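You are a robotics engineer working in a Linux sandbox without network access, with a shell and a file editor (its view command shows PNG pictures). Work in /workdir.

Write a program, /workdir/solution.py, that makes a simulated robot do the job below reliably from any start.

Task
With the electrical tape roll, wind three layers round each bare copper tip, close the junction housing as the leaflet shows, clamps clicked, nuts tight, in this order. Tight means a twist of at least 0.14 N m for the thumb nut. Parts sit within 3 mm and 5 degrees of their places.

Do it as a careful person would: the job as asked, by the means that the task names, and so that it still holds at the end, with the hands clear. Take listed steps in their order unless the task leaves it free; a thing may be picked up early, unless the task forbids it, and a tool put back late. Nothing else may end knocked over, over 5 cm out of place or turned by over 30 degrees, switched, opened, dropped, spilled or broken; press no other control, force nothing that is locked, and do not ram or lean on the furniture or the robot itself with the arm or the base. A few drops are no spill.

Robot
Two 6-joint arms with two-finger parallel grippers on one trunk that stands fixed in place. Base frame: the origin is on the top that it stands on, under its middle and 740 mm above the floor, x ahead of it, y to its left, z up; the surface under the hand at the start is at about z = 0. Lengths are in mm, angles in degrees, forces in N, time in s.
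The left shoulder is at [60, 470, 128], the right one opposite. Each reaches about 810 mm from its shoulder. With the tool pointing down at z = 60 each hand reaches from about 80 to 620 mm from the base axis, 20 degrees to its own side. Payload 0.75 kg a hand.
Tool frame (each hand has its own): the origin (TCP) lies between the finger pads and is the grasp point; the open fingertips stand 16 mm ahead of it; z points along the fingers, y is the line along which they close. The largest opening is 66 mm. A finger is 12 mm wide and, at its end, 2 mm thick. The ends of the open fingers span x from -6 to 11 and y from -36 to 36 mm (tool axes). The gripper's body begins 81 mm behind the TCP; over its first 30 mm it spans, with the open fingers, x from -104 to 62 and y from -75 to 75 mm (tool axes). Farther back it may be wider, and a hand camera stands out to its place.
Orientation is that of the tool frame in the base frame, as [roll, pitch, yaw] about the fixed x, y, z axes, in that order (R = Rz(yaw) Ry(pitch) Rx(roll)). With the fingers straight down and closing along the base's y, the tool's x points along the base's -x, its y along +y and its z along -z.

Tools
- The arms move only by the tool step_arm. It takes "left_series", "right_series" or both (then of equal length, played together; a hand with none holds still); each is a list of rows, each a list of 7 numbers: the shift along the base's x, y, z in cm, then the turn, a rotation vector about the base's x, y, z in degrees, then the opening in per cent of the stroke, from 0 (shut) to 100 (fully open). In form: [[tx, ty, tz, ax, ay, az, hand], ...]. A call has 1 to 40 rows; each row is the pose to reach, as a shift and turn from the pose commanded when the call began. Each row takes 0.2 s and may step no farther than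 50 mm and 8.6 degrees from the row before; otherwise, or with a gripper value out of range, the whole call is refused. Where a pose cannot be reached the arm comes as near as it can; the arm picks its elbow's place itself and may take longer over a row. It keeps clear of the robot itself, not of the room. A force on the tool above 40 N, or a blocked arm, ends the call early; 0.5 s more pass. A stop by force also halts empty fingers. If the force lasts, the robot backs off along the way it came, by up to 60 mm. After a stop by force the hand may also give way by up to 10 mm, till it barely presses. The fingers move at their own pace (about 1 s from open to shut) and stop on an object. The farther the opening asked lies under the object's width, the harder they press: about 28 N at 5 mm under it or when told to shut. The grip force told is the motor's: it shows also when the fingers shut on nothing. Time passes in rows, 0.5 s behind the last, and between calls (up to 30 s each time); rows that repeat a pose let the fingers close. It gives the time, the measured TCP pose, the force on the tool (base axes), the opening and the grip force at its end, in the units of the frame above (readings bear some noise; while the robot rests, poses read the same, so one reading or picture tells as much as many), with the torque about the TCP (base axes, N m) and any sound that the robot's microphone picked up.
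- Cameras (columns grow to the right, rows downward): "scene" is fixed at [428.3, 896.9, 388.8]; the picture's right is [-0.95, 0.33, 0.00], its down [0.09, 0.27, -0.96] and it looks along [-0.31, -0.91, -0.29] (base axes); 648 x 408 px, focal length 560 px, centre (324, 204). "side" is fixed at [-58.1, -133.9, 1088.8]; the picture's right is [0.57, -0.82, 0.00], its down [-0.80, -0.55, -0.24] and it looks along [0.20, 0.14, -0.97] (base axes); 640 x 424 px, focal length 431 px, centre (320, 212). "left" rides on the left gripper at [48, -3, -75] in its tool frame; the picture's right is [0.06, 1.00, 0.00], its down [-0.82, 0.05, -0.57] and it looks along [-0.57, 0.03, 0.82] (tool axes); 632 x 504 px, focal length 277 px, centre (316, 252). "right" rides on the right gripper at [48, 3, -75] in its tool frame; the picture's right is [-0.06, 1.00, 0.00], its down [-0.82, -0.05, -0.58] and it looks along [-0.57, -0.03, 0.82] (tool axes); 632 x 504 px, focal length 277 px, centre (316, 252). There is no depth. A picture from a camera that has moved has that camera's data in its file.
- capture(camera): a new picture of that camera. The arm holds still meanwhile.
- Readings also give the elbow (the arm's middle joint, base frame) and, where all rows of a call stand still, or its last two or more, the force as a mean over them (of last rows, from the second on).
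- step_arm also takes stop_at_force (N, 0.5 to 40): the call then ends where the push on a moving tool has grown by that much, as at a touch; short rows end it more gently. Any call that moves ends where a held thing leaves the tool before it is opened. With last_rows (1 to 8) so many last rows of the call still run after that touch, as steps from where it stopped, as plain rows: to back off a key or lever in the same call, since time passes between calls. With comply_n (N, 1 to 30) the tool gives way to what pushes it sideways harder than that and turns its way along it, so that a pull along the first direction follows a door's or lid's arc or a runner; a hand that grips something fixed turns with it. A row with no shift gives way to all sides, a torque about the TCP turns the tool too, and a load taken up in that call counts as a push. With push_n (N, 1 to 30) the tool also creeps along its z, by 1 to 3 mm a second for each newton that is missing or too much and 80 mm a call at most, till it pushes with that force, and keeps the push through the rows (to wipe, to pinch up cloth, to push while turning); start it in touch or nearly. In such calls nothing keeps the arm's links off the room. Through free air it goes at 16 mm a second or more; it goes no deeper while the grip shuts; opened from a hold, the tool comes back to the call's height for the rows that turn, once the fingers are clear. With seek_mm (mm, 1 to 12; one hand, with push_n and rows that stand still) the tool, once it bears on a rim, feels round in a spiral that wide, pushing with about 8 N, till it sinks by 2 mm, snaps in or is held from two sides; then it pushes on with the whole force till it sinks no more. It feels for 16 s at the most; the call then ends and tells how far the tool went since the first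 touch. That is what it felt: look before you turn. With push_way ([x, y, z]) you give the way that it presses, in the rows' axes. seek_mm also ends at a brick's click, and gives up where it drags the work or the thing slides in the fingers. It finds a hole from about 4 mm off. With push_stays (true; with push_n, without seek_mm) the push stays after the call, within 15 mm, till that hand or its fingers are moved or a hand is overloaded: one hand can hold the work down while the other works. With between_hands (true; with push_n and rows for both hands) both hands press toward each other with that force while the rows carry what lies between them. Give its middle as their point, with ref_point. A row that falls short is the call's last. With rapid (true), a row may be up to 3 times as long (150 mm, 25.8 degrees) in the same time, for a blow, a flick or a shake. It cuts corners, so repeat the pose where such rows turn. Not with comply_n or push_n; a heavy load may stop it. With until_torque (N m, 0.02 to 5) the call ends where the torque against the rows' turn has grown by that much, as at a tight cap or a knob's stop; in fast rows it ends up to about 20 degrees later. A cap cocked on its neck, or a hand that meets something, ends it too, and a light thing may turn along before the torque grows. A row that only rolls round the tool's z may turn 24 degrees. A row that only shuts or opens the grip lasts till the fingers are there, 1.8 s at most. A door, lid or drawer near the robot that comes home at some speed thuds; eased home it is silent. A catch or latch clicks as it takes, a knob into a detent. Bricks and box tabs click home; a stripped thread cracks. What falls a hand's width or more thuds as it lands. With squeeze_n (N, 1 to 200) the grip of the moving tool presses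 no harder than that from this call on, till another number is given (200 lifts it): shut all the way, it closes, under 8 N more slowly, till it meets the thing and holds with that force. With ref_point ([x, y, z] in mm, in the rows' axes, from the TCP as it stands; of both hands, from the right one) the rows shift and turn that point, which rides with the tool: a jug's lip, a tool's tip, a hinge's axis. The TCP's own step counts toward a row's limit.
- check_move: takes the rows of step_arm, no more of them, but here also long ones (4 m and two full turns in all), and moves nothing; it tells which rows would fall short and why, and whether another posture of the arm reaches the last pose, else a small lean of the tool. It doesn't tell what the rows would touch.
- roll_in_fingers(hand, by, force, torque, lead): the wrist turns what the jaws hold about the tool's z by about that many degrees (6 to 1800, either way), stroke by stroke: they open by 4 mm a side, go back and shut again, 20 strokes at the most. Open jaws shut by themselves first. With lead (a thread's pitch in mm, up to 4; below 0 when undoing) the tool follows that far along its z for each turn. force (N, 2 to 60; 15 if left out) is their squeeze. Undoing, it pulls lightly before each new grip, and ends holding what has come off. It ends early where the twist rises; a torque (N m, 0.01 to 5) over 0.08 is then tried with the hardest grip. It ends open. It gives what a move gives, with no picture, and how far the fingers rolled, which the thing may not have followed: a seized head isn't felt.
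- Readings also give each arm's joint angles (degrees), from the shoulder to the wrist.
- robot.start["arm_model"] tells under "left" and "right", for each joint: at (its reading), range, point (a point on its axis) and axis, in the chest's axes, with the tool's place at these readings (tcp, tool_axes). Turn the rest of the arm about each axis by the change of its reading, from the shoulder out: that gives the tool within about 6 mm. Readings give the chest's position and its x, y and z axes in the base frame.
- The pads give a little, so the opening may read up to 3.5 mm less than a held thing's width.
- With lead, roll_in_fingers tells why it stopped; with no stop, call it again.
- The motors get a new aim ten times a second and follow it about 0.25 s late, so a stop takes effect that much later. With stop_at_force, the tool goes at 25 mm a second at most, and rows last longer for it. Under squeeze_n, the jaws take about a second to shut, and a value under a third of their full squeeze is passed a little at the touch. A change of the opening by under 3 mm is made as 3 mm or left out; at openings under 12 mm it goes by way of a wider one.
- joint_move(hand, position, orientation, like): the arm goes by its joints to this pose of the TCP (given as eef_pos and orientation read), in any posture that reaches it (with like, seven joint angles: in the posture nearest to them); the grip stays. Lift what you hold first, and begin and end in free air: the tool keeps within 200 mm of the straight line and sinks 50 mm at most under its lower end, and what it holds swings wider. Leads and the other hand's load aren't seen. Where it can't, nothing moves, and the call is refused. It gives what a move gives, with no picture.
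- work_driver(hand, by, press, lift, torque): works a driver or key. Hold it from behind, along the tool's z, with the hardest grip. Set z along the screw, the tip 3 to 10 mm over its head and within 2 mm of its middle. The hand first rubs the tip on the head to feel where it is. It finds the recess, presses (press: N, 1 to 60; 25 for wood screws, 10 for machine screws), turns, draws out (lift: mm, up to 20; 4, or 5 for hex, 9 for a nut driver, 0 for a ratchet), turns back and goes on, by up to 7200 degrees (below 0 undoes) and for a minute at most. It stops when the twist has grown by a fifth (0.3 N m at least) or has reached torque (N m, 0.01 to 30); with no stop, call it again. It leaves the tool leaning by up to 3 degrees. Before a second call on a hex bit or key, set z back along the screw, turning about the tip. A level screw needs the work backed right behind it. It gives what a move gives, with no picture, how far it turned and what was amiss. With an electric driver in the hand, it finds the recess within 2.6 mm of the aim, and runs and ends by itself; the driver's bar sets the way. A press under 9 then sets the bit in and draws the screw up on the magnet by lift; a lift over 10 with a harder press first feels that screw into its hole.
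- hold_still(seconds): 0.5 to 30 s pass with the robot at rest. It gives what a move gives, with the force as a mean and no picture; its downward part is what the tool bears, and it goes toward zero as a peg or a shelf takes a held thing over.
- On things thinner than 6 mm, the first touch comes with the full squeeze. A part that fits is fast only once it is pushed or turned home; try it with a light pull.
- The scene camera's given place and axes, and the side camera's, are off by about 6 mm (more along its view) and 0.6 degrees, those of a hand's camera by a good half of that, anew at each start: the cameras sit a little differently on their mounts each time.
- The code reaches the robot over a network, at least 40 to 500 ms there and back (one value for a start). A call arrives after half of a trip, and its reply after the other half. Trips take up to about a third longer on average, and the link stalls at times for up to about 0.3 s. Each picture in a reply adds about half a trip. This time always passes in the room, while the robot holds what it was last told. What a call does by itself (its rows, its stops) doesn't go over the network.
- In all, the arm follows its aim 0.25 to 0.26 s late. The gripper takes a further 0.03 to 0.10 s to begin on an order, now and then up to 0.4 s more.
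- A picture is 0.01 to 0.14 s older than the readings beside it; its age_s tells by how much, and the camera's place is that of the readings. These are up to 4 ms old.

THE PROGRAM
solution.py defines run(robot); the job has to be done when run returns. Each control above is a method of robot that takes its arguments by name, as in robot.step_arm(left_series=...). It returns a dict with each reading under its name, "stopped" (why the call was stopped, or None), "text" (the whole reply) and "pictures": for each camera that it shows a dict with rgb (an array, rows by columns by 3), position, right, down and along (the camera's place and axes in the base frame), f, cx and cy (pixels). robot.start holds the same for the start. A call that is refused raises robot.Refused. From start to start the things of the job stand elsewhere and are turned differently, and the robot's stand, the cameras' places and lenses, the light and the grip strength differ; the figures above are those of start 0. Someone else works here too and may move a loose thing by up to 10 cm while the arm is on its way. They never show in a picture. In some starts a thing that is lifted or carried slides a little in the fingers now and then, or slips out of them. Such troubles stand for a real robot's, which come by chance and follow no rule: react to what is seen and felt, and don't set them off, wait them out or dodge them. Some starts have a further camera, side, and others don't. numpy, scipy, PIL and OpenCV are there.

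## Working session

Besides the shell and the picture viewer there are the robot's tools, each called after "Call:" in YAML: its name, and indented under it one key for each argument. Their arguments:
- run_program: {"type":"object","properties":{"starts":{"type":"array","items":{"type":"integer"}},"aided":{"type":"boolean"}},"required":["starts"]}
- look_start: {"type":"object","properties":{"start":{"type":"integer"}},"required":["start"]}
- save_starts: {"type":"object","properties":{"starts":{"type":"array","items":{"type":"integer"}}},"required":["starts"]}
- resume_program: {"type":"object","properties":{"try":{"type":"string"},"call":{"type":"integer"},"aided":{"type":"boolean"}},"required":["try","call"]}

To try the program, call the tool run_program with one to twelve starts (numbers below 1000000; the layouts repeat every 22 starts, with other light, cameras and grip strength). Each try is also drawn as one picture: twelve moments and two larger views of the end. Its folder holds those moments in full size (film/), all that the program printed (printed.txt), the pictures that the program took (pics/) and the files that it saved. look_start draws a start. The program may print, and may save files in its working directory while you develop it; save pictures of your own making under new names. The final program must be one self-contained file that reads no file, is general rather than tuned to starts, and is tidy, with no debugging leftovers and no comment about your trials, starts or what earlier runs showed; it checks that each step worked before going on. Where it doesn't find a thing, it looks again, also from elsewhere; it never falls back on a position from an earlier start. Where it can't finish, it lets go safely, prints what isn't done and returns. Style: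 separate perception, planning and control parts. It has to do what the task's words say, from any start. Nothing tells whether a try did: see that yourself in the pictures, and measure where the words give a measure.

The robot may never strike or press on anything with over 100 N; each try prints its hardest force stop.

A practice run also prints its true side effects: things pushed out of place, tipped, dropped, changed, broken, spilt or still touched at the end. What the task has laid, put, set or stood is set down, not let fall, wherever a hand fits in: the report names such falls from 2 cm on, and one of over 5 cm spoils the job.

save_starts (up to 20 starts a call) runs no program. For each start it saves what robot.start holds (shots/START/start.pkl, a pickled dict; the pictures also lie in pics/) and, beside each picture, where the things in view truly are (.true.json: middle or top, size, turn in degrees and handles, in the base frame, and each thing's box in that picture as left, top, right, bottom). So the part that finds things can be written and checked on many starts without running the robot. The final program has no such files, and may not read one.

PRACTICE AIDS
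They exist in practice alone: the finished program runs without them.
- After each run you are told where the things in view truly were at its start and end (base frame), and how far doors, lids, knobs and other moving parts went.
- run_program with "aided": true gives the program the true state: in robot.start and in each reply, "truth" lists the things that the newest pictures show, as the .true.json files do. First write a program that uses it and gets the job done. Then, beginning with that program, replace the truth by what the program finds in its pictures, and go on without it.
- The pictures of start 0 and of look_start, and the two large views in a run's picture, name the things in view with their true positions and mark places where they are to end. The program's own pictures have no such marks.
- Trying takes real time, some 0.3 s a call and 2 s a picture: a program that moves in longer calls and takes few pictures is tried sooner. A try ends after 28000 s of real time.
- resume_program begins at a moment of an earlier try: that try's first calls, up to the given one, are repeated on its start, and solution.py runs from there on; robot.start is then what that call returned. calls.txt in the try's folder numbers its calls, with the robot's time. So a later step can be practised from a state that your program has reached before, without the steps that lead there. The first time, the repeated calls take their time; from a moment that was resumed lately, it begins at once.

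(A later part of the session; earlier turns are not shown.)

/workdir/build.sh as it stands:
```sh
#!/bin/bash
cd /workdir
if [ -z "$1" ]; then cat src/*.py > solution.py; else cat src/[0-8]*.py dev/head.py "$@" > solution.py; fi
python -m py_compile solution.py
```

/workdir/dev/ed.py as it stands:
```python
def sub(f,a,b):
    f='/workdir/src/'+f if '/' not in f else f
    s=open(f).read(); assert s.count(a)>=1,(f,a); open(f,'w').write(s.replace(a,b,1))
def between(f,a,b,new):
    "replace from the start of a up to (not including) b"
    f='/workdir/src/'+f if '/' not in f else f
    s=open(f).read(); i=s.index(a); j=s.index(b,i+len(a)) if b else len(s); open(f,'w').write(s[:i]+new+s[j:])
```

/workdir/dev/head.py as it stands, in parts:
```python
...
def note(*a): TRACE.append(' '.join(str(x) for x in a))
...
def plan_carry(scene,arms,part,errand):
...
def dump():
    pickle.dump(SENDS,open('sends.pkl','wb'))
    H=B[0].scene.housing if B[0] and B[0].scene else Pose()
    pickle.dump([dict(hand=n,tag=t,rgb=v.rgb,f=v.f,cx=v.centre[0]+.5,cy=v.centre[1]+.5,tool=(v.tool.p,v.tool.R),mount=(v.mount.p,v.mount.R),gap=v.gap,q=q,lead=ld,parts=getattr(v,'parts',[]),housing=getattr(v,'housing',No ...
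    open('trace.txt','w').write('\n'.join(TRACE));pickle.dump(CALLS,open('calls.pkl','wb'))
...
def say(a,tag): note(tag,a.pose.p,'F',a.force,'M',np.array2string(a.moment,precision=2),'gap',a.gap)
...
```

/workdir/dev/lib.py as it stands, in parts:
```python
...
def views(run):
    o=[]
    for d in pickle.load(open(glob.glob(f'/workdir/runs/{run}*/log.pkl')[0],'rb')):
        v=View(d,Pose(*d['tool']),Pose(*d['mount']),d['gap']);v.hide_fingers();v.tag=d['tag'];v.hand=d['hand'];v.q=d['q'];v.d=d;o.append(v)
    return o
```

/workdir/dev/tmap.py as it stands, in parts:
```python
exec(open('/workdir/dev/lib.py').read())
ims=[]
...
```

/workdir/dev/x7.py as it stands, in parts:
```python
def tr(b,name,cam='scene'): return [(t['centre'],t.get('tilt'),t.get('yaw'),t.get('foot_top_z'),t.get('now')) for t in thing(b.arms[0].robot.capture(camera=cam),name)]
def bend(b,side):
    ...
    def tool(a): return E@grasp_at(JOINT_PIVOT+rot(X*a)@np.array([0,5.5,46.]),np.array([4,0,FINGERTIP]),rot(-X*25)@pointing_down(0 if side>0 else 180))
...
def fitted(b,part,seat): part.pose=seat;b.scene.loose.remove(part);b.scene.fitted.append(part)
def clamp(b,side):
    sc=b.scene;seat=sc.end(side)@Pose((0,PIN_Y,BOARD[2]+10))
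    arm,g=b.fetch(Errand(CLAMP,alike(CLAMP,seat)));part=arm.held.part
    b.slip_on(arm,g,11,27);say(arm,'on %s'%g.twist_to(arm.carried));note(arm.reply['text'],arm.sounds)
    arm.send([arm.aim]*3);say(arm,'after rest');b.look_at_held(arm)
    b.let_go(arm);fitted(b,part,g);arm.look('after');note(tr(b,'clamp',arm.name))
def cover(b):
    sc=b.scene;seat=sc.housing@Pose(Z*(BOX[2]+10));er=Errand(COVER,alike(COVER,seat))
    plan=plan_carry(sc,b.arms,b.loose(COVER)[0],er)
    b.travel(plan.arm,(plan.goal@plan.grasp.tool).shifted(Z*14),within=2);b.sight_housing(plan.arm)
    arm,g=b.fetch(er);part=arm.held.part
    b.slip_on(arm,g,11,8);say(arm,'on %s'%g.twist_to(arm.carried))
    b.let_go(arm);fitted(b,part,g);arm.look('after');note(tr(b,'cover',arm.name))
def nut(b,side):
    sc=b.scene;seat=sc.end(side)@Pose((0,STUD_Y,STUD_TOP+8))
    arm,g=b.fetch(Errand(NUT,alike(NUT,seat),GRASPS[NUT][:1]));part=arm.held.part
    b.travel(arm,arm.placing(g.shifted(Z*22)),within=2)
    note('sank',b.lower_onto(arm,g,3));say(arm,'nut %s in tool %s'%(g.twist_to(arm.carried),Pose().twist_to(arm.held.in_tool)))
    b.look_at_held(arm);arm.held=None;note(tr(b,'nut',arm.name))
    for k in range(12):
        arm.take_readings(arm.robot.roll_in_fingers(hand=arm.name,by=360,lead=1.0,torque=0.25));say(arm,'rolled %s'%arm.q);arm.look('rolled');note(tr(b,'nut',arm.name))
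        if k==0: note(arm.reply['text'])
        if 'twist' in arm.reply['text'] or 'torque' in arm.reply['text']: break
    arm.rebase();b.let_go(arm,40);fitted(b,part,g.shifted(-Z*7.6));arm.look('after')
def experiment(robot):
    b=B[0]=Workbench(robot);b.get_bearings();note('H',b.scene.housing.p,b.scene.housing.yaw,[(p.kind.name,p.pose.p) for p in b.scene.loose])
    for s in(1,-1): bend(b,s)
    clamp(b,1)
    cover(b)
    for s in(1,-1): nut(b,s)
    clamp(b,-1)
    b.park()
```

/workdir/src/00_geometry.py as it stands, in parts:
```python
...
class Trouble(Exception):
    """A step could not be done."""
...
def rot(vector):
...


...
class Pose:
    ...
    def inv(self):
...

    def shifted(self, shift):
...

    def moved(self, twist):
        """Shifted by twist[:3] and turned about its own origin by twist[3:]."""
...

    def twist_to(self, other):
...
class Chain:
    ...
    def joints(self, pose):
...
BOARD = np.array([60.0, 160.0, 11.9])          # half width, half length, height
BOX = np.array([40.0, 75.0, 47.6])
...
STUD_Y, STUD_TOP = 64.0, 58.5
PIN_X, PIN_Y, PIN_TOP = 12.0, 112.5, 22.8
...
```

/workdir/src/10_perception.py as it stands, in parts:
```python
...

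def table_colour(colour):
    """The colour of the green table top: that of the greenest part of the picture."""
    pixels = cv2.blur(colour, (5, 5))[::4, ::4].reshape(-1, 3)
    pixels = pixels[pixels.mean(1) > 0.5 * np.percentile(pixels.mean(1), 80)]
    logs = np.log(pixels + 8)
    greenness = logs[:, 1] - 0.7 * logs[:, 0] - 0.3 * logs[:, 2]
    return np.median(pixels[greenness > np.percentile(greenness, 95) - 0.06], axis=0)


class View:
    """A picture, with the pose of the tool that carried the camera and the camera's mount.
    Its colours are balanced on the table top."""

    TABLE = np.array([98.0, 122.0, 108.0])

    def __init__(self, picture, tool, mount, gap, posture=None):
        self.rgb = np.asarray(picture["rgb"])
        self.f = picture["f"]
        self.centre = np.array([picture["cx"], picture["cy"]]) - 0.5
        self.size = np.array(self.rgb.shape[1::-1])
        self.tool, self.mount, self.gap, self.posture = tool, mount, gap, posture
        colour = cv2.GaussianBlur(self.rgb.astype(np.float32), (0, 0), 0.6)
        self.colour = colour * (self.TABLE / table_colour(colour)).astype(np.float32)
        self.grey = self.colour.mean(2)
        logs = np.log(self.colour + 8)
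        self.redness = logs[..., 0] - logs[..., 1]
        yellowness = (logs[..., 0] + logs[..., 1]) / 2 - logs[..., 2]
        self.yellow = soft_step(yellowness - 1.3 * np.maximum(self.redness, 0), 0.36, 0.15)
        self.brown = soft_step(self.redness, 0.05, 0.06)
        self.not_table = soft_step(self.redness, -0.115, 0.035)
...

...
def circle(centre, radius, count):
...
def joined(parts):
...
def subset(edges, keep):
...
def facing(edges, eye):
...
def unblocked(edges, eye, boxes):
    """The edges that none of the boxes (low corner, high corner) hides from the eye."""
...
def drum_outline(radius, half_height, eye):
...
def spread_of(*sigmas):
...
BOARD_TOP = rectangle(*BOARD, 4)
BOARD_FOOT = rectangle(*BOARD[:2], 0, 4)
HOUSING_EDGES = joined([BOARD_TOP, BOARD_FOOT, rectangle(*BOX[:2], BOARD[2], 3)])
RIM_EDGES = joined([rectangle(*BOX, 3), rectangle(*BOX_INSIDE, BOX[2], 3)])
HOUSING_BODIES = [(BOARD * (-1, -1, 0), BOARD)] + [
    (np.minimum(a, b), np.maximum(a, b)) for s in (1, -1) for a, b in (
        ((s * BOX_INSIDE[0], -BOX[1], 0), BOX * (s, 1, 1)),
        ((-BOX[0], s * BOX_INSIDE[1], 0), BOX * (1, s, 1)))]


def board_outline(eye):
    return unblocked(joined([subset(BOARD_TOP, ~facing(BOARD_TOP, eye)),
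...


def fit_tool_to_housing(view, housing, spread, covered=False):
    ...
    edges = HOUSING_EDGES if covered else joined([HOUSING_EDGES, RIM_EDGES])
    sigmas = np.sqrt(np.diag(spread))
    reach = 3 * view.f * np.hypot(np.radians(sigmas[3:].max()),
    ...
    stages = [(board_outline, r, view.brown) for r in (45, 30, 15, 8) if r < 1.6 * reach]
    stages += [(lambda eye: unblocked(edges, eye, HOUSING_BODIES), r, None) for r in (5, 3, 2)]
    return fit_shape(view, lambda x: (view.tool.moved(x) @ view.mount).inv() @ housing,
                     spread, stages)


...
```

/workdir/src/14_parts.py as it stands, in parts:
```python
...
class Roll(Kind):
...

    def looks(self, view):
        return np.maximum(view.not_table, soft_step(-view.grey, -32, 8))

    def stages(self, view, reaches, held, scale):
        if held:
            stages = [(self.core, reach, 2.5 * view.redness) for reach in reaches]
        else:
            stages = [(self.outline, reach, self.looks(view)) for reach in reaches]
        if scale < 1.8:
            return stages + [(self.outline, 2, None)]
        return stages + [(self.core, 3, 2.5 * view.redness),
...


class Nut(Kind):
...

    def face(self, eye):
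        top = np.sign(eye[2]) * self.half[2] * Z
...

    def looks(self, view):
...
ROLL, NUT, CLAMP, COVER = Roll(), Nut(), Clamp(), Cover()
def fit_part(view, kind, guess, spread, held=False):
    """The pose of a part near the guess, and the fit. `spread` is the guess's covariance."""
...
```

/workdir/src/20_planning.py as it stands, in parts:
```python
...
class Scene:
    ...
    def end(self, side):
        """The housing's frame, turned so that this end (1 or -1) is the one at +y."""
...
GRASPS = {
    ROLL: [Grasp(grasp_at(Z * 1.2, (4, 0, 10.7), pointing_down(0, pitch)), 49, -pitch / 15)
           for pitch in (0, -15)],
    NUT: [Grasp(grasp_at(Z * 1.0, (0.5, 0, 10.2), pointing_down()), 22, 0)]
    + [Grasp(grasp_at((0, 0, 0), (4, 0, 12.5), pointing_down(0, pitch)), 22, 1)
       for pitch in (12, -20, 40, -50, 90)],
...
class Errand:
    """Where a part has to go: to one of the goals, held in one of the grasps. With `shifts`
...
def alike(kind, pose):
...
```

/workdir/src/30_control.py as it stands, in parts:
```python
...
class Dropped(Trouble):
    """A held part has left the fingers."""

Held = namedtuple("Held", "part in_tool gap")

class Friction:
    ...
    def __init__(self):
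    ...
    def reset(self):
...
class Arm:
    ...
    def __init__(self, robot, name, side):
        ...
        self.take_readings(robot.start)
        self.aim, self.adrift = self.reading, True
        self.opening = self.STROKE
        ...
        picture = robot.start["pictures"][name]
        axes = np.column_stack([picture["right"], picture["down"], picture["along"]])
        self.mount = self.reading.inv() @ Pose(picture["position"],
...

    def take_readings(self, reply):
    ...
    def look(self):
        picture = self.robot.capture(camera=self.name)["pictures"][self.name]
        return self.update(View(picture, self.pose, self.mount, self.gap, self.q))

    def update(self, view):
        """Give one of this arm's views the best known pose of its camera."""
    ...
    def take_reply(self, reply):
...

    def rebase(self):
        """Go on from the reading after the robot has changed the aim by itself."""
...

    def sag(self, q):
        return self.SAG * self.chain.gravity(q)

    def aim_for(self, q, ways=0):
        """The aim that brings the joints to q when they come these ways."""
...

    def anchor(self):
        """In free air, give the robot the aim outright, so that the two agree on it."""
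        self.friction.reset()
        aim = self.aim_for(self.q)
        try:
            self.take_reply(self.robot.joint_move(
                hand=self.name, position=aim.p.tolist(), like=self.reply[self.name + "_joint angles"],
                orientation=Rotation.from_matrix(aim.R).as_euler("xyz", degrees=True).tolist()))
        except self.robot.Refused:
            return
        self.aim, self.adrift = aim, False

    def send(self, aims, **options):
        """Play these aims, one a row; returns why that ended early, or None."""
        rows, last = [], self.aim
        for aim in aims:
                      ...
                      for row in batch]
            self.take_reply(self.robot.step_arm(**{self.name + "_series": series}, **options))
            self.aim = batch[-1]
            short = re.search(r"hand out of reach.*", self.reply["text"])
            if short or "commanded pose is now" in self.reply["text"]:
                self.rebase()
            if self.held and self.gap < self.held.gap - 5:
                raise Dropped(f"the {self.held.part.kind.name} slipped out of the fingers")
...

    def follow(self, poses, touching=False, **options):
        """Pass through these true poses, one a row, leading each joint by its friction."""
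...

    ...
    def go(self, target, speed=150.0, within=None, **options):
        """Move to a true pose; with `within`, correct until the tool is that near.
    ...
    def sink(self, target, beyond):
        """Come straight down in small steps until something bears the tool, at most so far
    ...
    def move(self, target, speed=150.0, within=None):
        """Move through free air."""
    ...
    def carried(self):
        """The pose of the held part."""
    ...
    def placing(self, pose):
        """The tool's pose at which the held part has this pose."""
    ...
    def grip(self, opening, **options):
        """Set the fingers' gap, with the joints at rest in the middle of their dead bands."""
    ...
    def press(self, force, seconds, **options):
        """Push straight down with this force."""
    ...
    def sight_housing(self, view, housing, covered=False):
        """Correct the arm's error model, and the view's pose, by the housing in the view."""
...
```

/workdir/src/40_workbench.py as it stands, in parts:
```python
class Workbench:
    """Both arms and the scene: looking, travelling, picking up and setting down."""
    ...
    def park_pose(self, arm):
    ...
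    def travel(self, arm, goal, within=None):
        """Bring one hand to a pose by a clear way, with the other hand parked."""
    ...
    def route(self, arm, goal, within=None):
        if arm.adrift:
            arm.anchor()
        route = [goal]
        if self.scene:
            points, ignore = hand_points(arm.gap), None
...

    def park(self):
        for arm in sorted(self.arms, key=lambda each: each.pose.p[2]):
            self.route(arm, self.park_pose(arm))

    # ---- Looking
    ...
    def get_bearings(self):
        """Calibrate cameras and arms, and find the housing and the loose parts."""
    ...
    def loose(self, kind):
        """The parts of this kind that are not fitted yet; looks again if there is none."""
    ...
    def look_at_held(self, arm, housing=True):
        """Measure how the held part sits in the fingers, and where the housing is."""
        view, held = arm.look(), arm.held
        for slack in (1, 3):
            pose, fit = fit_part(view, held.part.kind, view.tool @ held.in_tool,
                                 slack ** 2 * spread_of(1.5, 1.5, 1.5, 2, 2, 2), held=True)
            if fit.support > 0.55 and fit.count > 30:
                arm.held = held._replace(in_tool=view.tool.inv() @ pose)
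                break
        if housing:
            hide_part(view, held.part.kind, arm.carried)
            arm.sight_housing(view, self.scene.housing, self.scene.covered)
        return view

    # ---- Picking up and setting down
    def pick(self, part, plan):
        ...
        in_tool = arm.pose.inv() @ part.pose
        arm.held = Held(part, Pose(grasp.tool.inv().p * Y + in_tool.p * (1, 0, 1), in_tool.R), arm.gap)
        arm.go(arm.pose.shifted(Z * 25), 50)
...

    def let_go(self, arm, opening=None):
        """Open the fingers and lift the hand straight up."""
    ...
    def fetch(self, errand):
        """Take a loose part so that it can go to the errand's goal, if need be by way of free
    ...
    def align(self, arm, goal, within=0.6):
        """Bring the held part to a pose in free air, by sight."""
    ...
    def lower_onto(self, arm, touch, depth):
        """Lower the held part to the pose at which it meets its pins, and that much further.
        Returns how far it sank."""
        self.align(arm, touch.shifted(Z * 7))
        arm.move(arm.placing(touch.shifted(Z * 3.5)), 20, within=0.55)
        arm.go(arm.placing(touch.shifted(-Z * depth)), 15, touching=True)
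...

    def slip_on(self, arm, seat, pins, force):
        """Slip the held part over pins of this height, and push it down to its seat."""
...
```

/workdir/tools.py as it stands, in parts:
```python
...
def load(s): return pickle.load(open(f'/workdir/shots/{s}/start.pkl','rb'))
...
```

```bash
cd /workdir; cat > /tmp/e.py <<'E'
exec(open('/workdir/dev/ed.py').read())
# colour balance for each camera
between('10_perception.py','def table_colour','class View','''def table_colour(picture):
    """The colour of the green table top: that of the greenest part of the picture."""
    pixels = cv2.blur(np.asarray(picture["rgb"], np.float32), (5, 5))[::4, ::4].reshape(-1, 3)
    pixels = pixels[pixels.mean(1) > 0.5 * np.percentile(pixels.mean(1), 80)]
    logs = np.log(pixels + 8)
    greenness = logs[:, 1] - 0.7 * logs[:, 0] - 0.3 * logs[:, 2]
    return np.median(pixels[greenness > np.percentile(greenness, 95) - 0.06], axis=0)


''')
sub('10_perception.py','Its colours are balanced on the table top.','Its colours are balanced on the table top, which this camera shows in the colour `table`.')
sub('10_perception.py','def __init__(self, picture, tool, mount, gap, posture=None):','def __init__(self, picture, table, tool, mount, gap, posture):')
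sub('10_perception.py','self.TABLE / table_colour(colour)','self.TABLE / table')
sub('30_control.py','''        axes = np.column_stack''','''        self.table_colours = [table_colour(picture)]
        axes = np.column_stack''')
sub('30_control.py','''        return self.update(View(picture, self.pose, self.mount, self.gap, self.q))''','''        self.table_colours.append(table_colour(picture))
        table = np.median(self.table_colours, axis=0)
        return self.update(View(picture, table, self.pose, self.mount, self.gap, self.q))''')
sub('/workdir/dev/lib.py','''    for d in pickle.load(open(glob.glob(f'/workdir/runs/{run}*/log.pkl')[0],'rb')):
        v=View(d,Pose(*d['tool']),Pose(*d['mount']),d['gap'])''','''    D=pickle.load(open(glob.glob(f'/workdir/runs/{run}*/log.pkl')[0],'rb'))
    T={h:np.median([table_colour(d) for d in D if d['hand']==h][:30] or [np.ones(3)],axis=0) for h in('left','right')}
    for d in D:
        v=View(d,d.get('table',T[d['hand']]),Pose(*d['tool']),Pose(*d['mount']),d['gap'],d['q'])''')
# held nut
sub('14_parts.py','''    def stages(self, view, reaches, held, scale):
        stages = [(self.outline, reach, self.looks(view)) for reach in reaches]
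        if scale < 1.6:''','''    def stages(self, view, reaches, held, scale):
        if held:
            brass = np.sqrt(np.maximum(view.colour[..., 0] - view.colour[..., 2], 0) + 4) / 8
            return ([(self.outline, reach, brass) for reach in reaches]
                    + [(self.outline_and_bore, reach, brass) for reach in (3, 2)])
        stages = [(self.outline, reach, self.looks(view)) for reach in reaches]
        if scale < 1.6:''')
between('14_parts.py','    def face(self, eye):','    def looks','''    def bore(self, eye):
        edges = circle(np.sign(eye[2]) * self.half[2] * Z, self.BORE, 30)
        return edges._replace(outward=-edges.outward)

    def face(self, eye):
        return joined([circle(np.sign(eye[2]) * self.half[2] * Z, self.FACE, 50), self.bore(eye)])

    def outline_and_bore(self, eye):
        return joined([drum_outline(self.FACE + 0.15, self.half[2] - 0.15, eye), self.bore(eye)])

''')
sub('30_control.py','Held = namedtuple("Held", "part in_tool gap")','Held = namedtuple("Held", "part in_tool as_taken gap")')
between('40_workbench.py','        view, held = arm.look(), arm.held','        if housing:','''        view, held = arm.look(), arm.held
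        axes = np.kron(np.eye(2), view.tool.R)
        for sigmas in ((1.5, 0.5, 0.6, 1.5, 2, 1.5), (5, 1, 5, 3, 8, 3)):
            pose, fit = fit_part(view, held.part.kind, view.tool @ held.as_taken,
                                 axes @ spread_of(*sigmas) @ axes.T, held=True)
            if fit.support > 0.55 and fit.count > 30:
                arm.held = held._replace(in_tool=view.tool.inv() @ pose)
                if np.linalg.norm(axes.T @ fit.x / sigmas) < 2.2:
                    break
        if np.abs(held.as_taken.twist_to(arm.held.in_tool)).max() > 3:
            arm.held = arm.held._replace(as_taken=arm.held.in_tool)
''')
sub('40_workbench.py','''        arm.held = Held(part, Pose(grasp.tool.inv().p * Y + in_tool.p * (1, 0, 1), in_tool.R), arm.gap)''','''        in_tool.p[1] = grasp.tool.inv().p[1]
        arm.held = Held(part, in_tool, in_tool, arm.gap)''')
# housing with the cover on
between('10_perception.py','def board_outline','    sigmas = np.sqrt','''COVER_BODIES = [((-BOX[0], -BOX[1], 0), BOX + Z * 3.3), ((-15, -29.5, 0), (15, 29.5, BOX[2] + 20))]
STUD_TOPS = joined(circle((0, y, STUD_TOP), 2.9, 20) for y in (-STUD_Y, STUD_Y))


def fit_tool_to_housing(view, housing, spread, covered=False):
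    """The twist from the view's tool pose to the one from which the housing looks so."""
    edges = joined([HOUSING_EDGES, STUD_TOPS] + ([] if covered else [RIM_EDGES]))
    bodies = HOUSING_BODIES + (COVER_BODIES if covered else [])

    def board_outline(eye):
        return unblocked(joined([subset(BOARD_TOP, ~facing(BOARD_TOP, eye)),
                                 subset(BOARD_FOOT, facing(BOARD_FOOT, eye))]), eye, bodies)

''')
sub('10_perception.py','unblocked(edges, eye, HOUSING_BODIES), r, None)','unblocked(edges, eye, bodies), r, None)')
s=open('/workdir/src/10_perception.py').read().replace('''BOX * (1, s, 1)))]


COVER_BODIES''','''BOX * (1, s, 1)))]
COVER_BODIES''');open('/workdir/src/10_perception.py','w').write(s)
# control
between('30_control.py','    def send(','    def follow(','''    def play(self, twists, **options):
        """One call of rows, each a twist from the aim. Returns why it ended early, or None."""
        percent = float(np.clip(100 * self.opening / self.STROKE, 0, 100))
        series = [[*(twist * (0.1, 0.1, 0.1, 1, 1, 1)).tolist(), percent] for twist in twists]
        self.take_reply(self.robot.step_arm(**{self.name + "_series": series}, **options))
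        self.aim = self.aim.moved(twists[-1])
        short = re.search(r"hand out of reach.*", self.reply["text"])
        if short or "push_n" in options or "commanded pose is now" in self.reply["text"]:
            self.anchor()
        if self.held and self.gap < self.held.gap - 5:
            raise Dropped(f"the {self.held.part.kind.name} slipped out of the fingers")
        return self.stopped or (short and short.group())

    def send(self, aims, **options):
        """Pass through these aims, one a row where their steps allow that."""
        rows, last = [], self.aim
        for aim in aims:
            step = last.twist_to(aim)
            parts = int(max(np.linalg.norm(step[:3]) / self.ROW_SHIFT,
                            np.linalg.norm(step[3:]) / self.ROW_TURN)) + 1
            rows += [last.moved(step * (k + 1) / parts) for k in range(parts)]
            last = aim
        for first in range(0, len(rows), self.CALL_ROWS):
            batch = rows[first:first + self.CALL_ROWS]
            stopped = self.play([self.aim.twist_to(row) for row in batch], **options)
            if stopped:
                return stopped
        return None

    def roll(self, angle, speed, **options):
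        """Turn the last joint alone, clockwise for a positive angle."""
        count = int(np.ceil(abs(angle) / (speed * self.ROW_TIME)))
        axis = np.r_[0, 0, 0, self.aim.R[:, 2]]
        return self.play([axis * angle * min(k + 1, count) / count for k in range(count + 1)], **options)

''')
sub('30_control.py','''        self.take_reply(self.robot.step_arm(**{self.name + "_series": series}, **options))
        self.aim = self.aim.moved(twists[-1])
        short = re.search(r"hand out of reach.*", self.reply["text"])
        if short or "push_n" in options or "commanded pose is now" in self.reply["text"]:
            self.anchor()
''','''        reply = self.robot.step_arm(**{self.name + "_series": series}, **options)
        self.take_reply(reply)
        self.aim = self.aim.moved(twists[-1])
        short = re.search(r"hand out of reach.*", reply["text"])
        if short or "push_n" in options or "commanded pose is now" in reply["text"]:
            self.anchor()
''')
sub('30_control.py','return self.stopped or (short','return reply["stopped"] or (short')
between('30_control.py','    def rebase(self)','    def sag(','')
between('30_control.py','    def anchor(self)','    def play(','''    def anchor(self):
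        """Give the robot an aim outright, at which the arm rests where it is: for a beginning,
        and after the robot has changed the aim by itself."""
        self.friction.reset()
        self.aim = self.aim_for(self.q)
        try:
            self.take_reply(self.robot.joint_move(
                hand=self.name, position=self.aim.p.tolist(),
                orientation=Rotation.from_matrix(self.aim.R).as_euler("xyz", degrees=True).tolist(),
                like=self.reply[self.name + "_joint angles"]))
        except self.robot.Refused:
            self.aim = self.reading

''')
sub('30_control.py','self.aim, self.adrift = self.reading, True','self.aim = self.reading')
sub('30_control.py','''                  **options)
        self.rebase()
''','''                  **options)
''')
sub('40_workbench.py','''        if arm.adrift:
            arm.anchor()
''','')
sub('40_workbench.py','''            self.route(arm, self.park_pose(arm))
        views = {''','''            arm.anchor()
            self.route(arm, self.park_pose(arm))
        views = {''')
between('40_workbench.py','    def slip_on(self',None,'''    def slip_on(self, arm, seat, pins):
        """Slip the held part over pins of this height, down to its seat."""
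        touch = seat.shifted(Z * pins)
        self.travel(arm, arm.placing(touch.shifted(Z * 22)), within=2)
        self.look_at_held(arm)
        for _ in range(4):
            if self.lower_onto(arm, touch, 6.5) < 3:
                arm.press(8, 1, seek_mm=4)
            if arm.carried.p[2] < touch.p[2] - 3:
                arm.sink(arm.placing(seat), 4)
                if arm.carried.p[2] < seat.p[2] + 4:
                    return
            arm.go(arm.placing(touch.shifted(Z * 12)), 20, touching=True)
        raise Trouble(f"the {arm.held.part.kind.name} does not go onto its pins")
''')
sub('40_workbench.py','''        self.align(arm, touch.shifted(Z * 7))
        arm.move(arm.placing(touch.shifted(Z * 3.5)), 20, within=0.55)''','''        self.align(arm, touch.shifted(Z * 7), 1.2)
        arm.move(arm.placing(touch.shifted(Z * 3)), 20, within=0.7)''')
E
python /tmp/e.py
cat >> dev/head.py <<'E'
class _P(pickle.Pickler):
    def persistent_id(self,o):
        if B[0] and o is B[0].arms[0].robot: return 'robot'
        if isinstance(o,(type,Kind)) :
            for k,v in globals().items():
                if v is o and (not isinstance(o,type) or o.__module__==__name__): return k
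def checkpoint(b,name,extra=None):
    for a in b.arms: a.reply={k:v for k,v in a.reply.items() if k!='pictures'}
    _P(open('cp_%s.pkl'%name,'wb')).dump((b,extra));note('CHECKPOINT',name,max(a.reply['clock'] for a in b.arms))
def restore(robot,path):
    class U(pickle.Unpickler):
        def persistent_load(self,k): return robot if k=='robot' else globals()[k]
    b,extra=U(open(path,'rb')).load();B[0]=b
    for a in b.arms: a.take_readings(robot.start)
    return b,extra
E
sed -i 's/gap=v.gap,q=q/table=View.TABLE*cv2.GaussianBlur(v.rgb.astype(np.float32),(0,0),.6).mean((0,1))\/v.colour.mean((0,1)),gap=v.gap,q=q/' dev/head.py
python - <<'E'
s=open('/workdir/dev/x7.py').read()
i=s.index('def clamp');
s=s[:i]+'''def clamp(b,side):
    sc=b.scene;seat=sc.end(side)@Pose((0,PIN_Y,BOARD[2]+10))
    arm,g=b.fetch(Errand(CLAMP,alike(CLAMP,seat)));part=arm.held.part;arm.sounds=[]
    checkpoint(b,'clamp%d'%side,g);b.slip_on(arm,g,11);say(arm,'on %s'%g.twist_to(arm.carried))
    for F in(18,30):
        if arm.sounds: break
        arm.press(F,4);say(arm,'pressed %s %s'%(g.twist_to(arm.carried),arm.sounds))
    b.look_at_held(arm)
    b.let_go(arm);fitted(b,part,g);arm.look('after');note(tr(b,'clamp',arm.name))
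def cover(b):
    sc=b.scene;seat=sc.housing@Pose(Z*(BOX[2]+10));er=Errand(COVER,alike(COVER,seat))
    plan=plan_carry(sc,b.arms,b.loose(COVER)[0],er)
    b.travel(plan.arm,(plan.goal@plan.grasp.tool).shifted(Z*14),within=2);b.sight_housing(plan.arm)
    arm,g=b.fetch(er);part=arm.held.part
    checkpoint(b,'cover',g);b.slip_on(arm,g,11);say(arm,'on %s'%g.twist_to(arm.carried))
    b.let_go(arm);fitted(b,part,g);arm.look('after');note(tr(b,'cover',arm.name))
def twist(arm): return arm.moment@arm.reading.R[:,2]
def nut(b,side):
    sc=b.scene;seat=sc.end(side)@Pose((0,STUD_Y,STUD_TOP+8))
    arm,g=b.fetch(Errand(NUT,alike(NUT,seat),GRASPS[NUT][:1]));checkpoint(b,'nut%d'%side,g);screw(b,arm,g)
def screw(b,arm,g):
    part=arm.held.part
    g=min(alike(NUT,g)[:24],key=lambda p:abs(arm.chain.joints(arm.placing(p))[5]+150))
    b.travel(arm,arm.placing(g.shifted(Z*35)),within=2);b.look_at_held(arm)
    note('sank',b.lower_onto(arm,g,3));say(arm,'nut %s in tool %s'%(g.twist_to(arm.carried),arm.held.in_tool.p))
    note(tr(b,'nut',arm.name))
    for k in range(14):
        if k:
            arm.grip(32);arm.roll(-150-arm.q[5],115);say(arm,'back');v=arm.look('back');note(tr(b,'nut',arm.name))
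            P,f=fit_part(v,NUT,g.shifted(-Z*min(k*.85,7.6)),spread_of(1,1,2,1,1,1));note('nut at',g.inv()(P.p),'in tool',v.tool.inv()(P.p))
            arm.move((Pose(P.p,g.R)@GRASPS[NUT][0].tool).__class__(P.p+Z*11.2,arm.pose.R),20,within=1.2)
            arm.grip(0,squeeze_n=12);say(arm,'gripped')
        for j in range(2):
            st=arm.roll(150,60,until_torque=0.08);say(arm,'rolled %.0f twist %.2f %s'%(arm.q[5],twist(arm),st))
            if st: break
        arm.held=None
        if st and k>1: break
    checkpoint(b,'snug',g)
    arm.grip(0,squeeze_n=200)
    for j in range(14):
        if arm.q[5]>165: break
        arm.roll(3,15);say(arm,'tight %.1f aim %.1f twist %.2f'%(arm.q[5],arm.chain.joints(arm.aim)[5],twist(arm)));note(tr(b,'nut',arm.name))
        if twist(arm)>0.4: break
    b.let_go(arm,40);fitted(b,part,g.shifted(-Z*7.6));arm.look('after');note(tr(b,'nut',arm.name))
def experiment(robot):
    b=B[0]=Workbench(robot);b.get_bearings();note('H',b.scene.housing.p,b.scene.housing.yaw,[(p.kind.name,p.pose.p) for p in b.scene.loose])
    checkpoint(b,'bearings')
    for s in(1,-1): bend(b,s)
    for s in(1,-1): clamp(b,s)
    cover(b)
    for s in(1,-1): nut(b,s)
    b.park()
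'''
open('/workdir/dev/x7.py','w').write(s)
E
cat > /tmp/a.py <<'E'
exec(open('/workdir/dev/lib.py').read())
V=views('012')
for i in (48,49,50,68,69,70):
    v=V[i];g=v.tool@Pose((0.5,0,11.2),rot(X*180))
    P,f=fit_part(v,NUT,g,spread_of(1.5,1.5,1.5,2,2,2),True)
    print(i,(v.tool.inv()@P).p,f.x[3:5],'%.2f'%f.support,f.count)
for i in (25,26,35,36,39,43,44,49,50,69):
    v=V[i];f=fit_tool_to_housing(v,Pose(*v.d['H']),spread_of(2,2,2,.6,.6,.6),i in(49,50));print(i,f.x,f.support,f.count,v.d['housing'][2:4])
E
python /tmp/a.py; ./build.sh dev/x7.py
```

```text
48 [-2.57 -0.3  12.12] [ 1.98 -1.66] 0.91 69
49 [-1.95 -0.17 11.32] [ 2.09 -0.06] 0.61 46
50 [-1.73 -0.23 10.82] [ 3.22 -0.26] 0.65 48
68 [-1.16 -0.18 12.46] [1.92 0.36] 0.94 65
69 [-0.9  -0.41 12.19] [ 0.6  -0.54] 0.68 46
70 [-2.06 -0.17 12.17] [ 1.63 -1.73] 0.96 66
25 [-0.09  0.05 -0.07 -0.   -0.03 -0.01] 0.9096045197740112 483 (np.float64(0.9410569105691057), 463)
26 [-0.01  0.01 -0.02 -0.01 -0.02 -0.01] 0.7793296089385475 279 (np.float64(0.8742138364779874), 278)
35 [ 0.01 -0.06  0.06  0.09  0.01  0.01] 0.8343949044585988 131 (np.float64(0.8968253968253969), 113)
36 [ 0.25 -0.05 -0.03  0.09  0.17 -0.09] 0.8285714285714286 116 (np.float64(0.8916666666666667), 107)
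39 [-0.05  0.1  -0.01 -0.04 -0.04 -0.01] 0.8797250859106529 256 (np.float64(0.9227941176470589), 251)
43 [-2.16 -5.84  1.99 -0.34  0.36 -0.59] 0.17543859649122806 40 (0.0, 0)
44 [0. 0. 0. 0. 0. 0.] 0.0 0 (0.0, 0)
49 [-0.79  1.96 -3.18  0.64  0.33  0.03] 0.7710843373493976 64 (0.0, 0)
50 [-0.14  2.1  -2.94  0.45  0.68  0.03] 0.7976190476190477 67 (0.0, 0)
69 [-0.69  0.28 -0.72 -0.03 -0.46  0.2 ] 0.6983050847457627 206 (np.float64(0.7777777777777778), 98)
```

```bash
cd /workdir; python - <<'E'
exec(open('/workdir/dev/ed.py').read())
sub('10_perception.py','edges = joined([HOUSING_EDGES, STUD_TOPS] + ([] if covered else [RIM_EDGES]))','edges = joined([HOUSING_EDGES, STUD_TOPS if covered else RIM_EDGES])')
E
./build.sh dev/x7.py
```

```text
(no output)
```

Call:
run_program:
  starts: [24]
  aided: true

```text
start 24: the program ran to its end; ended at 916 s after 532 calls; force stops 0; side effects: none; picture: runs/013_start24/film.png
truly, at the start (base frame, mm): electrical tape roll middle [296.0, -309.0, 9.0], turned 47.0 degrees; junction housing middle [180.0, -100.0, 29.0], turned -90.0 degrees; junction cover middle [209.0, 224.0, 10.0], turned -76.0 degrees; lead clamp middle [24.0, 184.0, 8.0], turned 144.0 degrees; thumb nut middle [147.0, -317.0, 8.0], turned -156.0 degrees; lead clamp middle [92.0, 273.0, 8.0], turned 11.0 degrees; thumb nut middle [51.0, -204.0, 8.0], turned 160.0 degrees; blue twisted joint middle [194.0, -145.0, 62.0], turned to 0.0 degrees (shut 0.0, open 90.0); red twisted joint middle [166.0, -55.0, 62.0], turned to 0.0 degrees (shut 0.0, open 90.0); jointed plug lead middle [310.0, 181.0, 5.0]; leaflet middle [532.0, 22.0, 133.0], turned -90.0 degrees; taping card middle [517.0, -335.0, 133.0], turned -96.0 degrees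; dead lead plug middle [361.0, 390.0, 8.0], turned -175.0 degrees
truly, at the end (base frame, mm): electrical tape roll middle [296.0, -309.0, 9.0], turned 47.0 degrees; junction housing middle [180.0, -100.0, 29.0], turned -90.0 degrees; junction cover middle [179.0, -101.0, 58.0], turned -90.0 degrees; lead clamp middle [180.0, -212.0, 22.0], turned -90.0 degrees; thumb nut middle [180.0, -36.0, 60.0], turned 40.0 degrees; lead clamp middle [180.0, 12.0, 22.0], turned 90.0 degrees; thumb nut middle [180.0, -164.0, 60.0], turned -27.0 degrees; dead lead plug middle [361.0, 390.0, 8.0], turned -175.0 degrees; jointed plug lead middle [310.0, 181.0, 5.0]; taping card middle [517.0, -335.0, 133.0], turned -96.0 degrees; blue twisted joint middle [194.0, -107.0, 24.0], turned to 90.0 degrees (shut 0.0, open 90.0); red twisted joint middle [166.0, -93.0, 24.0], turned to 90.0 degrees (shut 0.0, open 90.0)
truly, parts that move: blue twisted joint turns from 0 (shut) to 90 (open) degrees: 0 at the start, 0 to 90 on the way, 90 at the end; red twisted joint turns from 0 (shut) to 90 (open) degrees: 0 at the start, 0 to 90 on the way, 90 at the end
```

```bash
cd /workdir; grep -n '' runs/013_start24/trace.txt | sed -n '/CHECKPOINT clamp1/,/CHECKPOINT nut-1/p' | cut -d: -f2- | cut -c1-200 | grep -v '^plan\|track\|   fit [lc]' | head -190
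```

```text
CHECKPOINT clamp1 346.0
#52 r look_at_held [172.4  21.5  66.4] t 355.7
   housing [ 0.11 -0.29  0.11  0.25 -0.08 -0.03] 0.91 106
#53 r look_at_held [171.1  19.6  53.4] t 359.2
   housing [-0.16 -0.49  0.17  0.24  0.1  -0.02] 0.90 110
on [-0.1  0.6  1.1  0.5  0.   0. ] [171.8  20.7  35.9] F [-0.6 -1.3  3.4] M [-0.02  0.05  0.01] gap 39.7
pressed [ 0.1  0.6  1.1  0.7 -0.2  0. ] [] [172.   20.7  35.9] F [-0.1 -1.9  3.6] M [0.03 0.01 0.  ] gap 39.7
  >> 374.9 r heard: snap
pressed [-0.1  3.1 -5.   2.3 -0.1 -0. ] ['snap'] [171.8  22.9  29.9] F [ 0.1 -1.   3.4] M [-0.04  0.24  0.01] gap 39.7
#54 r look_at_held [171.8  22.9  29.9] t 375.7
   housing [ 0.13  0.23 -0.09  0.09  0.05  0.04] 0.73 77
#55 r after [177.9  23.4  69.1] t 379.0
[([24.0, 184.0, 8.0], 90, 144.0, [0.0, 16.0], None), ([180.0, 12.0, 22.0], 0, 90.0, [12.0, 32.0], None)]
#58 l look_at_held [ 10.1 187.6  44.7] t 409.3
#59 l look_at_held [303.1 -44.9  46.1] t 420.7
   housing [-2.2   0.03 -5.81  0.25 -0.28 -0.23] 0.96 64
#62 r look_at_held [309.1 -50.8  36.9] t 450.9
CHECKPOINT clamp-1 450.9
#63 r look_at_held [ 173.9 -216.8   67.5] t 462.2
   housing [ 0.54 -1.42  0.32  0.13 -0.07 -0.17] 0.81 161
#64 r look_at_held [ 174.  -216.    52.8] t 465.2
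   housing [-0.14  1.22 -0.19 -0.49  0.06 -0.01] 0.78 219
#65 r look_at_held [ 173.9 -217.1   51.7] t 467.5
   housing [-0.24 -0.    0.02 -0.25  0.02  0.04] 0.72 227
on [ 0.4  0.8  1.4  0.5  0.1 -0.3] [ 174.3 -216.    34.6] F [ -4.6 -11.6  17.3] M [-0.14  0.05 -0.12] gap 39.7
  >> 481.3 r heard: snap
pressed [ 0.1  1.7 -1.9  1.1 -0.1 -0. ] ['snap'] [ 174.  -215.2   31.3] F [ 0.5  0.1 -0.3] M [-0.04 -0.26 -0.14] gap 39.7
#66 r look_at_held [ 174.  -215.2   31.3] t 482.1
   housing [-1.97  0.63 -0.21  0.26 -1.2  -0.57] 0.73 249
#67 r after [ 171.6 -214.5   73.8] t 486.5
[([180.0, -212.0, 22.0], 0, -90.0, [12.0, 32.0], None), ([180.0, 12.0, 22.0], 0, 90.0, [12.0, 32.0], None)]
#68 l sight_housing [ 173.5 -100.9   85.8] t 495.8
   housing [-0.03  0.7   1.25 -0.04 -0.02 -0.03] 0.92 248
#71 l look_at_held [198.7 227.8  47.8] t 512.5
CHECKPOINT cover 512.5
#72 l look_at_held [173.4 -98.3 104.2] t 520.1
   housing [0. 0. 0. 0. 0. 0.] 0.00 0
#73 l look_at_held [173.7 -99.6  89.5] t 522.6
   housing [0. 0. 0. 0. 0. 0.] 0.00 0
  >> 549.4 l the left tool went since the first touch: [-0.4, 2.9, -1.0]
on [ 0.7 -1.1  1.3 -0.7 -0.3 -0.2] [173.7 -99.9  72.5] F [-1.6 10.   3. ] M [-0.23 -0.22 -0.03] gap 31.3
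#74 l after [ 173.9 -100.2  107.9] t 555.4
[([179.0, -101.0, 58.0], 0, -90.0, [48.0, 68.0], None)]
   fit thumb nut  [ 0.9 -2.6 -0.9 -0.1 -0.1 -0. ] 1.00 80
   fit thumb nut  [ 0.3  0.1  0.1 -0.  -0.1 -0. ] 0.97 78
#77 r look_at_held [ 140.7 -315.3   41.8] t 577.8
   fit thumb nut held [ 0.8  0.9 -0.3  2.4 -1.6  0. ] 0.96 67
CHECKPOINT nut1 577.8
#78 r look_at_held [173.4 -34.5 111.3] t 589.0
   fit thumb nut held [-0.8 -0.6 -0.5 -0.2  1.4  0. ] 0.47 34
   fit thumb nut held [-1.8 -1.4 -2.3  5.3 -3.3  0.3] 0.53 39
   housing [-0.44 -0.01 -0.44 -0.07  0.09 -0.72] 0.85 111
#79 r look_at_held [171.7 -34.6  83.4] t 593.1
   fit thumb nut held [-0.8 -0.7 -0.6 -0.5  1.2  0. ] 0.39 28
   fit thumb nut held [-1.9 -1.6 -2.4  8.8 -7.4  0.3] 0.55 40
   housing [ 0.34  0.01  0.22  0.01  0.08 -0.04] 0.92 96
sank 1.0806933065070012
nut [ 0.1  0.5 -1.1 -0.  -0.  -0. ] in tool [-0.5 -0.2 10.9] [172.6 -33.6  76.3] F [1.1 0.4 2.5] M [-0.06  0.03  0.08] gap 20.6
[([182.0, -35.0, 67.0], 3, 12.0, [58.0, 76.0], None), ([51.0, -204.0, 8.0], 0, 160.0, [0.0, 16.0], None)]
rolled -0 twist -0.06 None [172.1 -33.9  74.7] F [0.8 1.2 3.9] M [-0.15 -0.04  0.05] gap 19.7
rolled 150 twist -0.06 None [172.5 -34.   74.3] F [2.1 3.2 5.9] M [-0.11  0.04  0.06] gap 19.7
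back [171.2 -33.   73.9] F [1.5 3.9 0. ] M [-0.06  0.06 -0.08] gap 31.6
#80 r back [171.2 -33.   73.9] t 609.2
[([180.0, -36.0, 65.0], 0, 83.0, [57.0, 73.0], None), ([51.0, -204.0, 8.0], 0, 160.0, [0.0, 16.0], None)]
   fit thumb nut  [ 0.4  0.4  0.5 -0.2  0.3 -0. ] 0.39 31
nut at [-0.6  0.  -0.3] in tool [0.4 1.6 7.8]
gripped [173.  -33.3  77.2] F [2.8 5.3 1.5] M [-0.12 -0.01  0.  ] gap 20.9
rolled 0 twist -0.09 None [172.  -35.2  77.4] F [-1.  -0.7 -0.7] M [-0.14  0.04  0.09] gap 20.6
rolled 150 twist -0.06 None [172.  -33.8  77.5] F [-0.7  1.  -0.1] M [-0.01  0.13  0.07] gap 20.3
back [171.  -34.6  77.2] F [-0.9 -0.7 -1.8] M [ 0.06 -0.04 -0.05] gap 32.2
#81 r back [171.  -34.6  77.2] t 627.1
[([180.0, -36.0, 64.0], 0, 132.0, [56.0, 72.0], None), ([51.0, -204.0, 8.0], 0, 160.0, [0.0, 16.0], None)]
   fit thumb nut  [ 0.3  0.3  0.3 -0.3  0.2  0. ] 0.41 33
nut at [-0.4  0.  -1.4] in tool [ 1.2  0.7 12.2]
gripped [172.2 -34.5  76.9] F [0.4 1.6 0.1] M [-0.1   0.01 -0.06] gap 21.5
rolled -0 twist -0.09 None [172.3 -33.9  76.9] F [0.  0.5 0.3] M [-0.07 -0.02  0.09] gap 21.5
rolled 150 twist -0.05 None [172.6 -34.1  77. ] F [0.2 0.6 0. ] M [-0.11  0.07  0.05] gap 21.5
back [172.6 -34.1  77. ] F [ 0.3  0.6 -0.8] M [ 0.1   0.07 -0.08] gap 31.6
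#82 r back [172.6 -34.1  77. ] t 644.4
[([180.0, -36.0, 63.0], 0, -170.0, [55.0, 71.0], None), ([51.0, -204.0, 8.0], 0, 160.0, [0.0, 16.0], None)]
   fit thumb nut  [ 0.2  0.3  0.4 -0.2  0.2 -0. ] 0.34 27
nut at [-0.4 -0.1 -2.2] in tool [-0.2 -0.1 12.7]
gripped [173.  -33.7  77. ] F [-1.1  2.2  1.2] M [-0.15 -0.05 -0.01] gap 20.6
rolled 0 twist -0.08 None [171.8 -35.5  77.1] F [-0.9 -4.6  1. ] M [-0.22  0.    0.08] gap 19.7
rolled 150 twist -0.09 None [172.1 -33.   77.2] F [-0.7  0.  -0.1] M [-0.08  0.04  0.09] gap 20.0
back [170.8 -33.5  77. ] F [-0.8 -1.7  0.4] M [-0.01  0.03 -0.07] gap 31.9
#83 r back [170.8 -33.5  77. ] t 660.9
[([180.0, -36.0, 63.0], 0, -99.0, [55.0, 71.0], None), ([51.0, -204.0, 8.0], 0, 160.0, [0.0, 16.0], None)]
   fit thumb nut  [ 0.1  0.5  0.5 -0.3  0.2  0. ] 0.39 31
nut at [-0.4 -0.3 -2.9] in tool [ 0.6  1.4 13.4]
gripped [173.2 -33.2  75.7] F [0.  2.6 1.8] M [-0.15 -0.02  0.  ] gap 20.9
rolled -0 twist -0.09 None [172.4 -34.6  75.3] F [-0.9 -3.1 -0.4] M [-0.08  0.    0.09] gap 20.0
rolled 149 twist -0.03 None [172.8 -34.1  75. ] F [1.  0.  0.2] M [-0.13  0.12  0.04] gap 20.0
back [171.5 -35.7  74.6] F [-1.6 -1.9 -1. ] M [-0.03 -0.05 -0.05] gap 31.9
#84 r back [171.5 -35.7  74.6] t 677.3
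[([180.0, -36.0, 62.0], 0, -52.0, [54.0, 70.0], None), ([51.0, -204.0, 8.0], 0, 160.0, [0.0, 16.0], None)]
   fit thumb nut  [ 0.6  0.2  0.7 -0.2  0.3  0. ] 0.39 31
nut at [-0.6  0.3 -3.5] in tool [ 2.1 -0.1 11.7]
gripped [173.5 -32.8  74.6] F [-0.5  0.3  0.2] M [-0.01 -0.11 -0.1 ] gap 20.9
rolled -1 twist -0.10 None [172.2 -35.5  74.1] F [-2.7 -4.5 -0.1] M [-0.09 -0.07  0.1 ] gap 20.9
rolled 149 twist -0.04 None [171.9 -32.7  74.3] F [0.  1.9 0.1] M [-0.04  0.12  0.05] gap 20.6
back [170.6 -32.3  74.7] F [-0.8 -0.1 -0.4] M [-0.02 -0.04 -0.06] gap 31.6
#85 r back [170.6 -32.3  74.7] t 692.8
[([180.0, -36.0, 61.0], 0, 3.0, [53.0, 69.0], None), ([51.0, -204.0, 8.0], 0, 160.0, [0.0, 16.0], None)]
   fit thumb nut  [ 0.1  0.4  0.4 -0.1  0.1 -0. ] 0.20 16
nut at [-0.4 -0.3 -4.7] in tool [ 0.   2.5 12.9]
gripped [173.2 -33.8  72.5] F [-0.6 -0.6 -0.5] M [-0.01  0.02  0.03] gap 21.5
rolled -1 twist 0.01 None [172.9 -32.2  72.7] F [-0.2  1.2 -0.8] M [-0.03  0.09  0.  ] gap 20.0
rolled 149 twist -0.09 None [173.2 -35.9  72.2] F [-0.1 -4.   1.3] M [0.   0.09 0.09] gap 20.0
back [172.9 -35.5  72.6] F [0.  0.8 0.3] M [ 0.    0.03 -0.04] gap 31.9
#86 r back [172.9 -35.5  72.6] t 710.7
[([180.0, -36.0, 60.0], 0, 82.0, [52.0, 68.0], None), ([51.0, -204.0, 8.0], 0, 160.0, [0.0, 16.0], None)]
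   fit thumb nut  [ 0.   0.1 -0.1 -0.1  0.1 -0. ] 0.24 19
nut at [-0.1 -0.1 -6. ] in tool [ 0.5 -1.2 12.1]
gripped [172.8 -33.8  72.4] F [0.8 1.9 1.4] M [-0.22 -0.01  0.02] gap 21.5
  >> 717.1 r stopped in row 10 (right hand): the torque grew by the amount asked; the commanded pose is now the measured one
rolled -47 twist -0.01 stopped in row 10 (right hand): the torque grew by the amount asked; the commanded pose is now the measured one [176.6 -40.8  71.5] F [-0.4  0.   0.7] M [-0.08 -0.01  0.01] gap 
CHECKPOINT snug 717.9
tight -44.5 aim -44.0 twist -0.18 [177.9 -42.7  71.4] F [ 0.  -4.7 -1.1] M [ 0.07 -0.04  0.18] gap 15.1
[([180.0, -36.0, 60.0], 0, 40.0, [52.0, 68.0], None), ([51.0, -204.0, 8.0], 0, 160.0, [0.0, 16.0], None)]
tight -41.6 aim -41.0 twist -0.14 [178.7 -46.3  70.4] F [-0.9 -8.2  5.6] M [0.14 0.03 0.14] gap 9.3
[([180.0, -36.0, 60.0], 0, 40.0, [52.0, 68.0], None), ([51.0, -204.0, 8.0], 0, 160.0, [0.0, 16.0], None)]
tight -38.4 aim -38.0 twist -0.15 [178.3 -47.1  70.5] F [-1.9 -9.2  4.8] M [ 0.12 -0.01  0.15] gap 8.1
[([180.0, -36.0, 60.0], 0, 40.0, [52.0, 68.0], None), ([51.0, -204.0, 8.0], 0, 160.0, [0.0, 16.0], None)]
  >> 724.2 r stopped in row 2 (right hand): the held thing left the tool; the commanded pose is now the measured one
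tight -35.8 aim -35.8 twist -0.01 [181.6 -48.7  70.5] F [-0.1 -2.8 -0.7] M [ 0.06 -0.01  0.01] gap 0.0
[([180.0, -36.0, 60.0], 0, 40.0, [52.0, 68.0], None), ([51.0, -204.0, 8.0], 0, 160.0, [0.0, 16.0], None)]
tight -33.3 aim -32.8 twist -0.12 [181.7 -48.4  70.5] F [-1.2 -1.7  1.3] M [ 0.08 -0.09  0.12] gap 0.0
[([180.0, -36.0, 60.0], 0, 40.0, [52.0, 68.0], None), ([51.0, -204.0, 8.0], 0, 160.0, [0.0, 16.0], None)]
tight -30.3 aim -29.8 twist -0.14 [181.5 -48.6  70.5] F [-0.1 -1.3  1.2] M [ 0.09 -0.04  0.14] gap 0.0
[([180.0, -36.0, 60.0], 0, 40.0, [52.0, 68.0], None), ([51.0, -204.0, 8.0], 0, 160.0, [0.0, 16.0], None)]
tight -27.5 aim -26.8 twist -0.14 [181.4 -49.   70.5] F [-0.3 -1.1  1. ] M [ 0.08 -0.01  0.14] gap 0.0
[([180.0, -36.0, 60.0], 0, 40.0, [52.0, 68.0], None), ([51.0, -204.0, 8.0], 0, 160.0, [0.0, 16.0], None)]
tight -24.4 aim -23.8 twist -0.13 [181.  -49.7  70.4] F [-1.1 -2.5  0.6] M [ 0.08 -0.05  0.13] gap 0.0
[([180.0, -36.0, 60.0], 0, 40.0, [52.0, 68.0], None), ([51.0, -204.0, 8.0], 0, 160.0, [0.0, 16.0], None)]
tight -21.3 aim -20.8 twist -0.13 [180.7 -50.   70.5] F [-1.6 -4.   3.2] M [ 0.18 -0.01  0.13] gap 0.0
[([180.0, -36.0, 60.0], 0, 40.0, [52.0, 68.0], None), ([51.0, -204.0, 8.0], 0, 160.0, [0.0, 16.0], None)]
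tight -18.4 aim -17.8 twist -0.17 [180.8 -50.1  70.6] F [-0.9 -3.2  0.8] M [ 0.08 -0.07  0.17] gap 0.0
[([180.0, -36.0, 60.0], 0, 40.0, [52.0, 68.0], None), ([51.0, -204.0, 8.0], 0, 160.0, [0.0, 16.0], None)]
tight -15.3 aim -14.8 twist -0.11 [180.5 -50.4  70.7] F [-2.2 -5.4  2.9] M [0.08 0.05 0.11] gap 0.0
[([180.0, -36.0, 60.0], 0, 40.0, [52.0, 68.0], None), ([51.0, -204.0, 8.0], 0, 160.0, [0.0, 16.0], None)]
tight -12.5 aim -11.8 twist -0.17 [180.3 -51.1  70.6] F [-0.3 -0.7  5.3] M [-0.05  0.03  0.17] gap 0.0
[([180.0, -36.0, 60.0], 0, 40.0, [52.0, 68.0], None), ([51.0, -204.0, 8.0], 0, 160.0, [0.0, 16.0], None)]
tight -9.5 aim -8.8 twist -0.18 [180.1 -51.4  70.6] F [-2.4 -6.1  4.7] M [ 0.14 -0.09  0.18] gap 0.0
[([180.0, -36.0, 60.0], 0, 40.0, [52.0, 68.0], None), ([51.0, -204.0, 8.0], 0, 160.0, [0.0, 16.0], None)]
tight -6.5 aim -5.8 twist -0.19 [179.6 -51.5  70.7] F [-2.  -7.2  4.6] M [ 0.17 -0.09  0.19] gap 0.0
[([180.0, -36.0, 60.0], 0, 40.0, [52.0, 68.0], None), ([51.0, -204.0, 8.0], 0, 160.0, [0.0, 16.0], None)]
#87 r after [181.1 -50.1 111.7] t 739.5
[([180.0, -36.0, 60.0], 0, 40.0, [52.0, 68.0], None), ([51.0, -204.0, 8.0], 0, 160.0, [0.0, 16.0], None)]
   fit thumb nut  [ 1.9  2.7 -0.6 -0.1 -0.  -0. ] 1.00 80
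   fit thumb nut  [ 0.   0.2  0.  -0.2  0.  -0. ] 1.00 80
#90 r look_at_held [  45.8 -202.3   43.4] t 753.9
   fit thumb nut held [ 0.3  1.5 -0.5  2.6 -0.4  0. ] 0.96 67
CHECKPOINT nut-1 753.9
```

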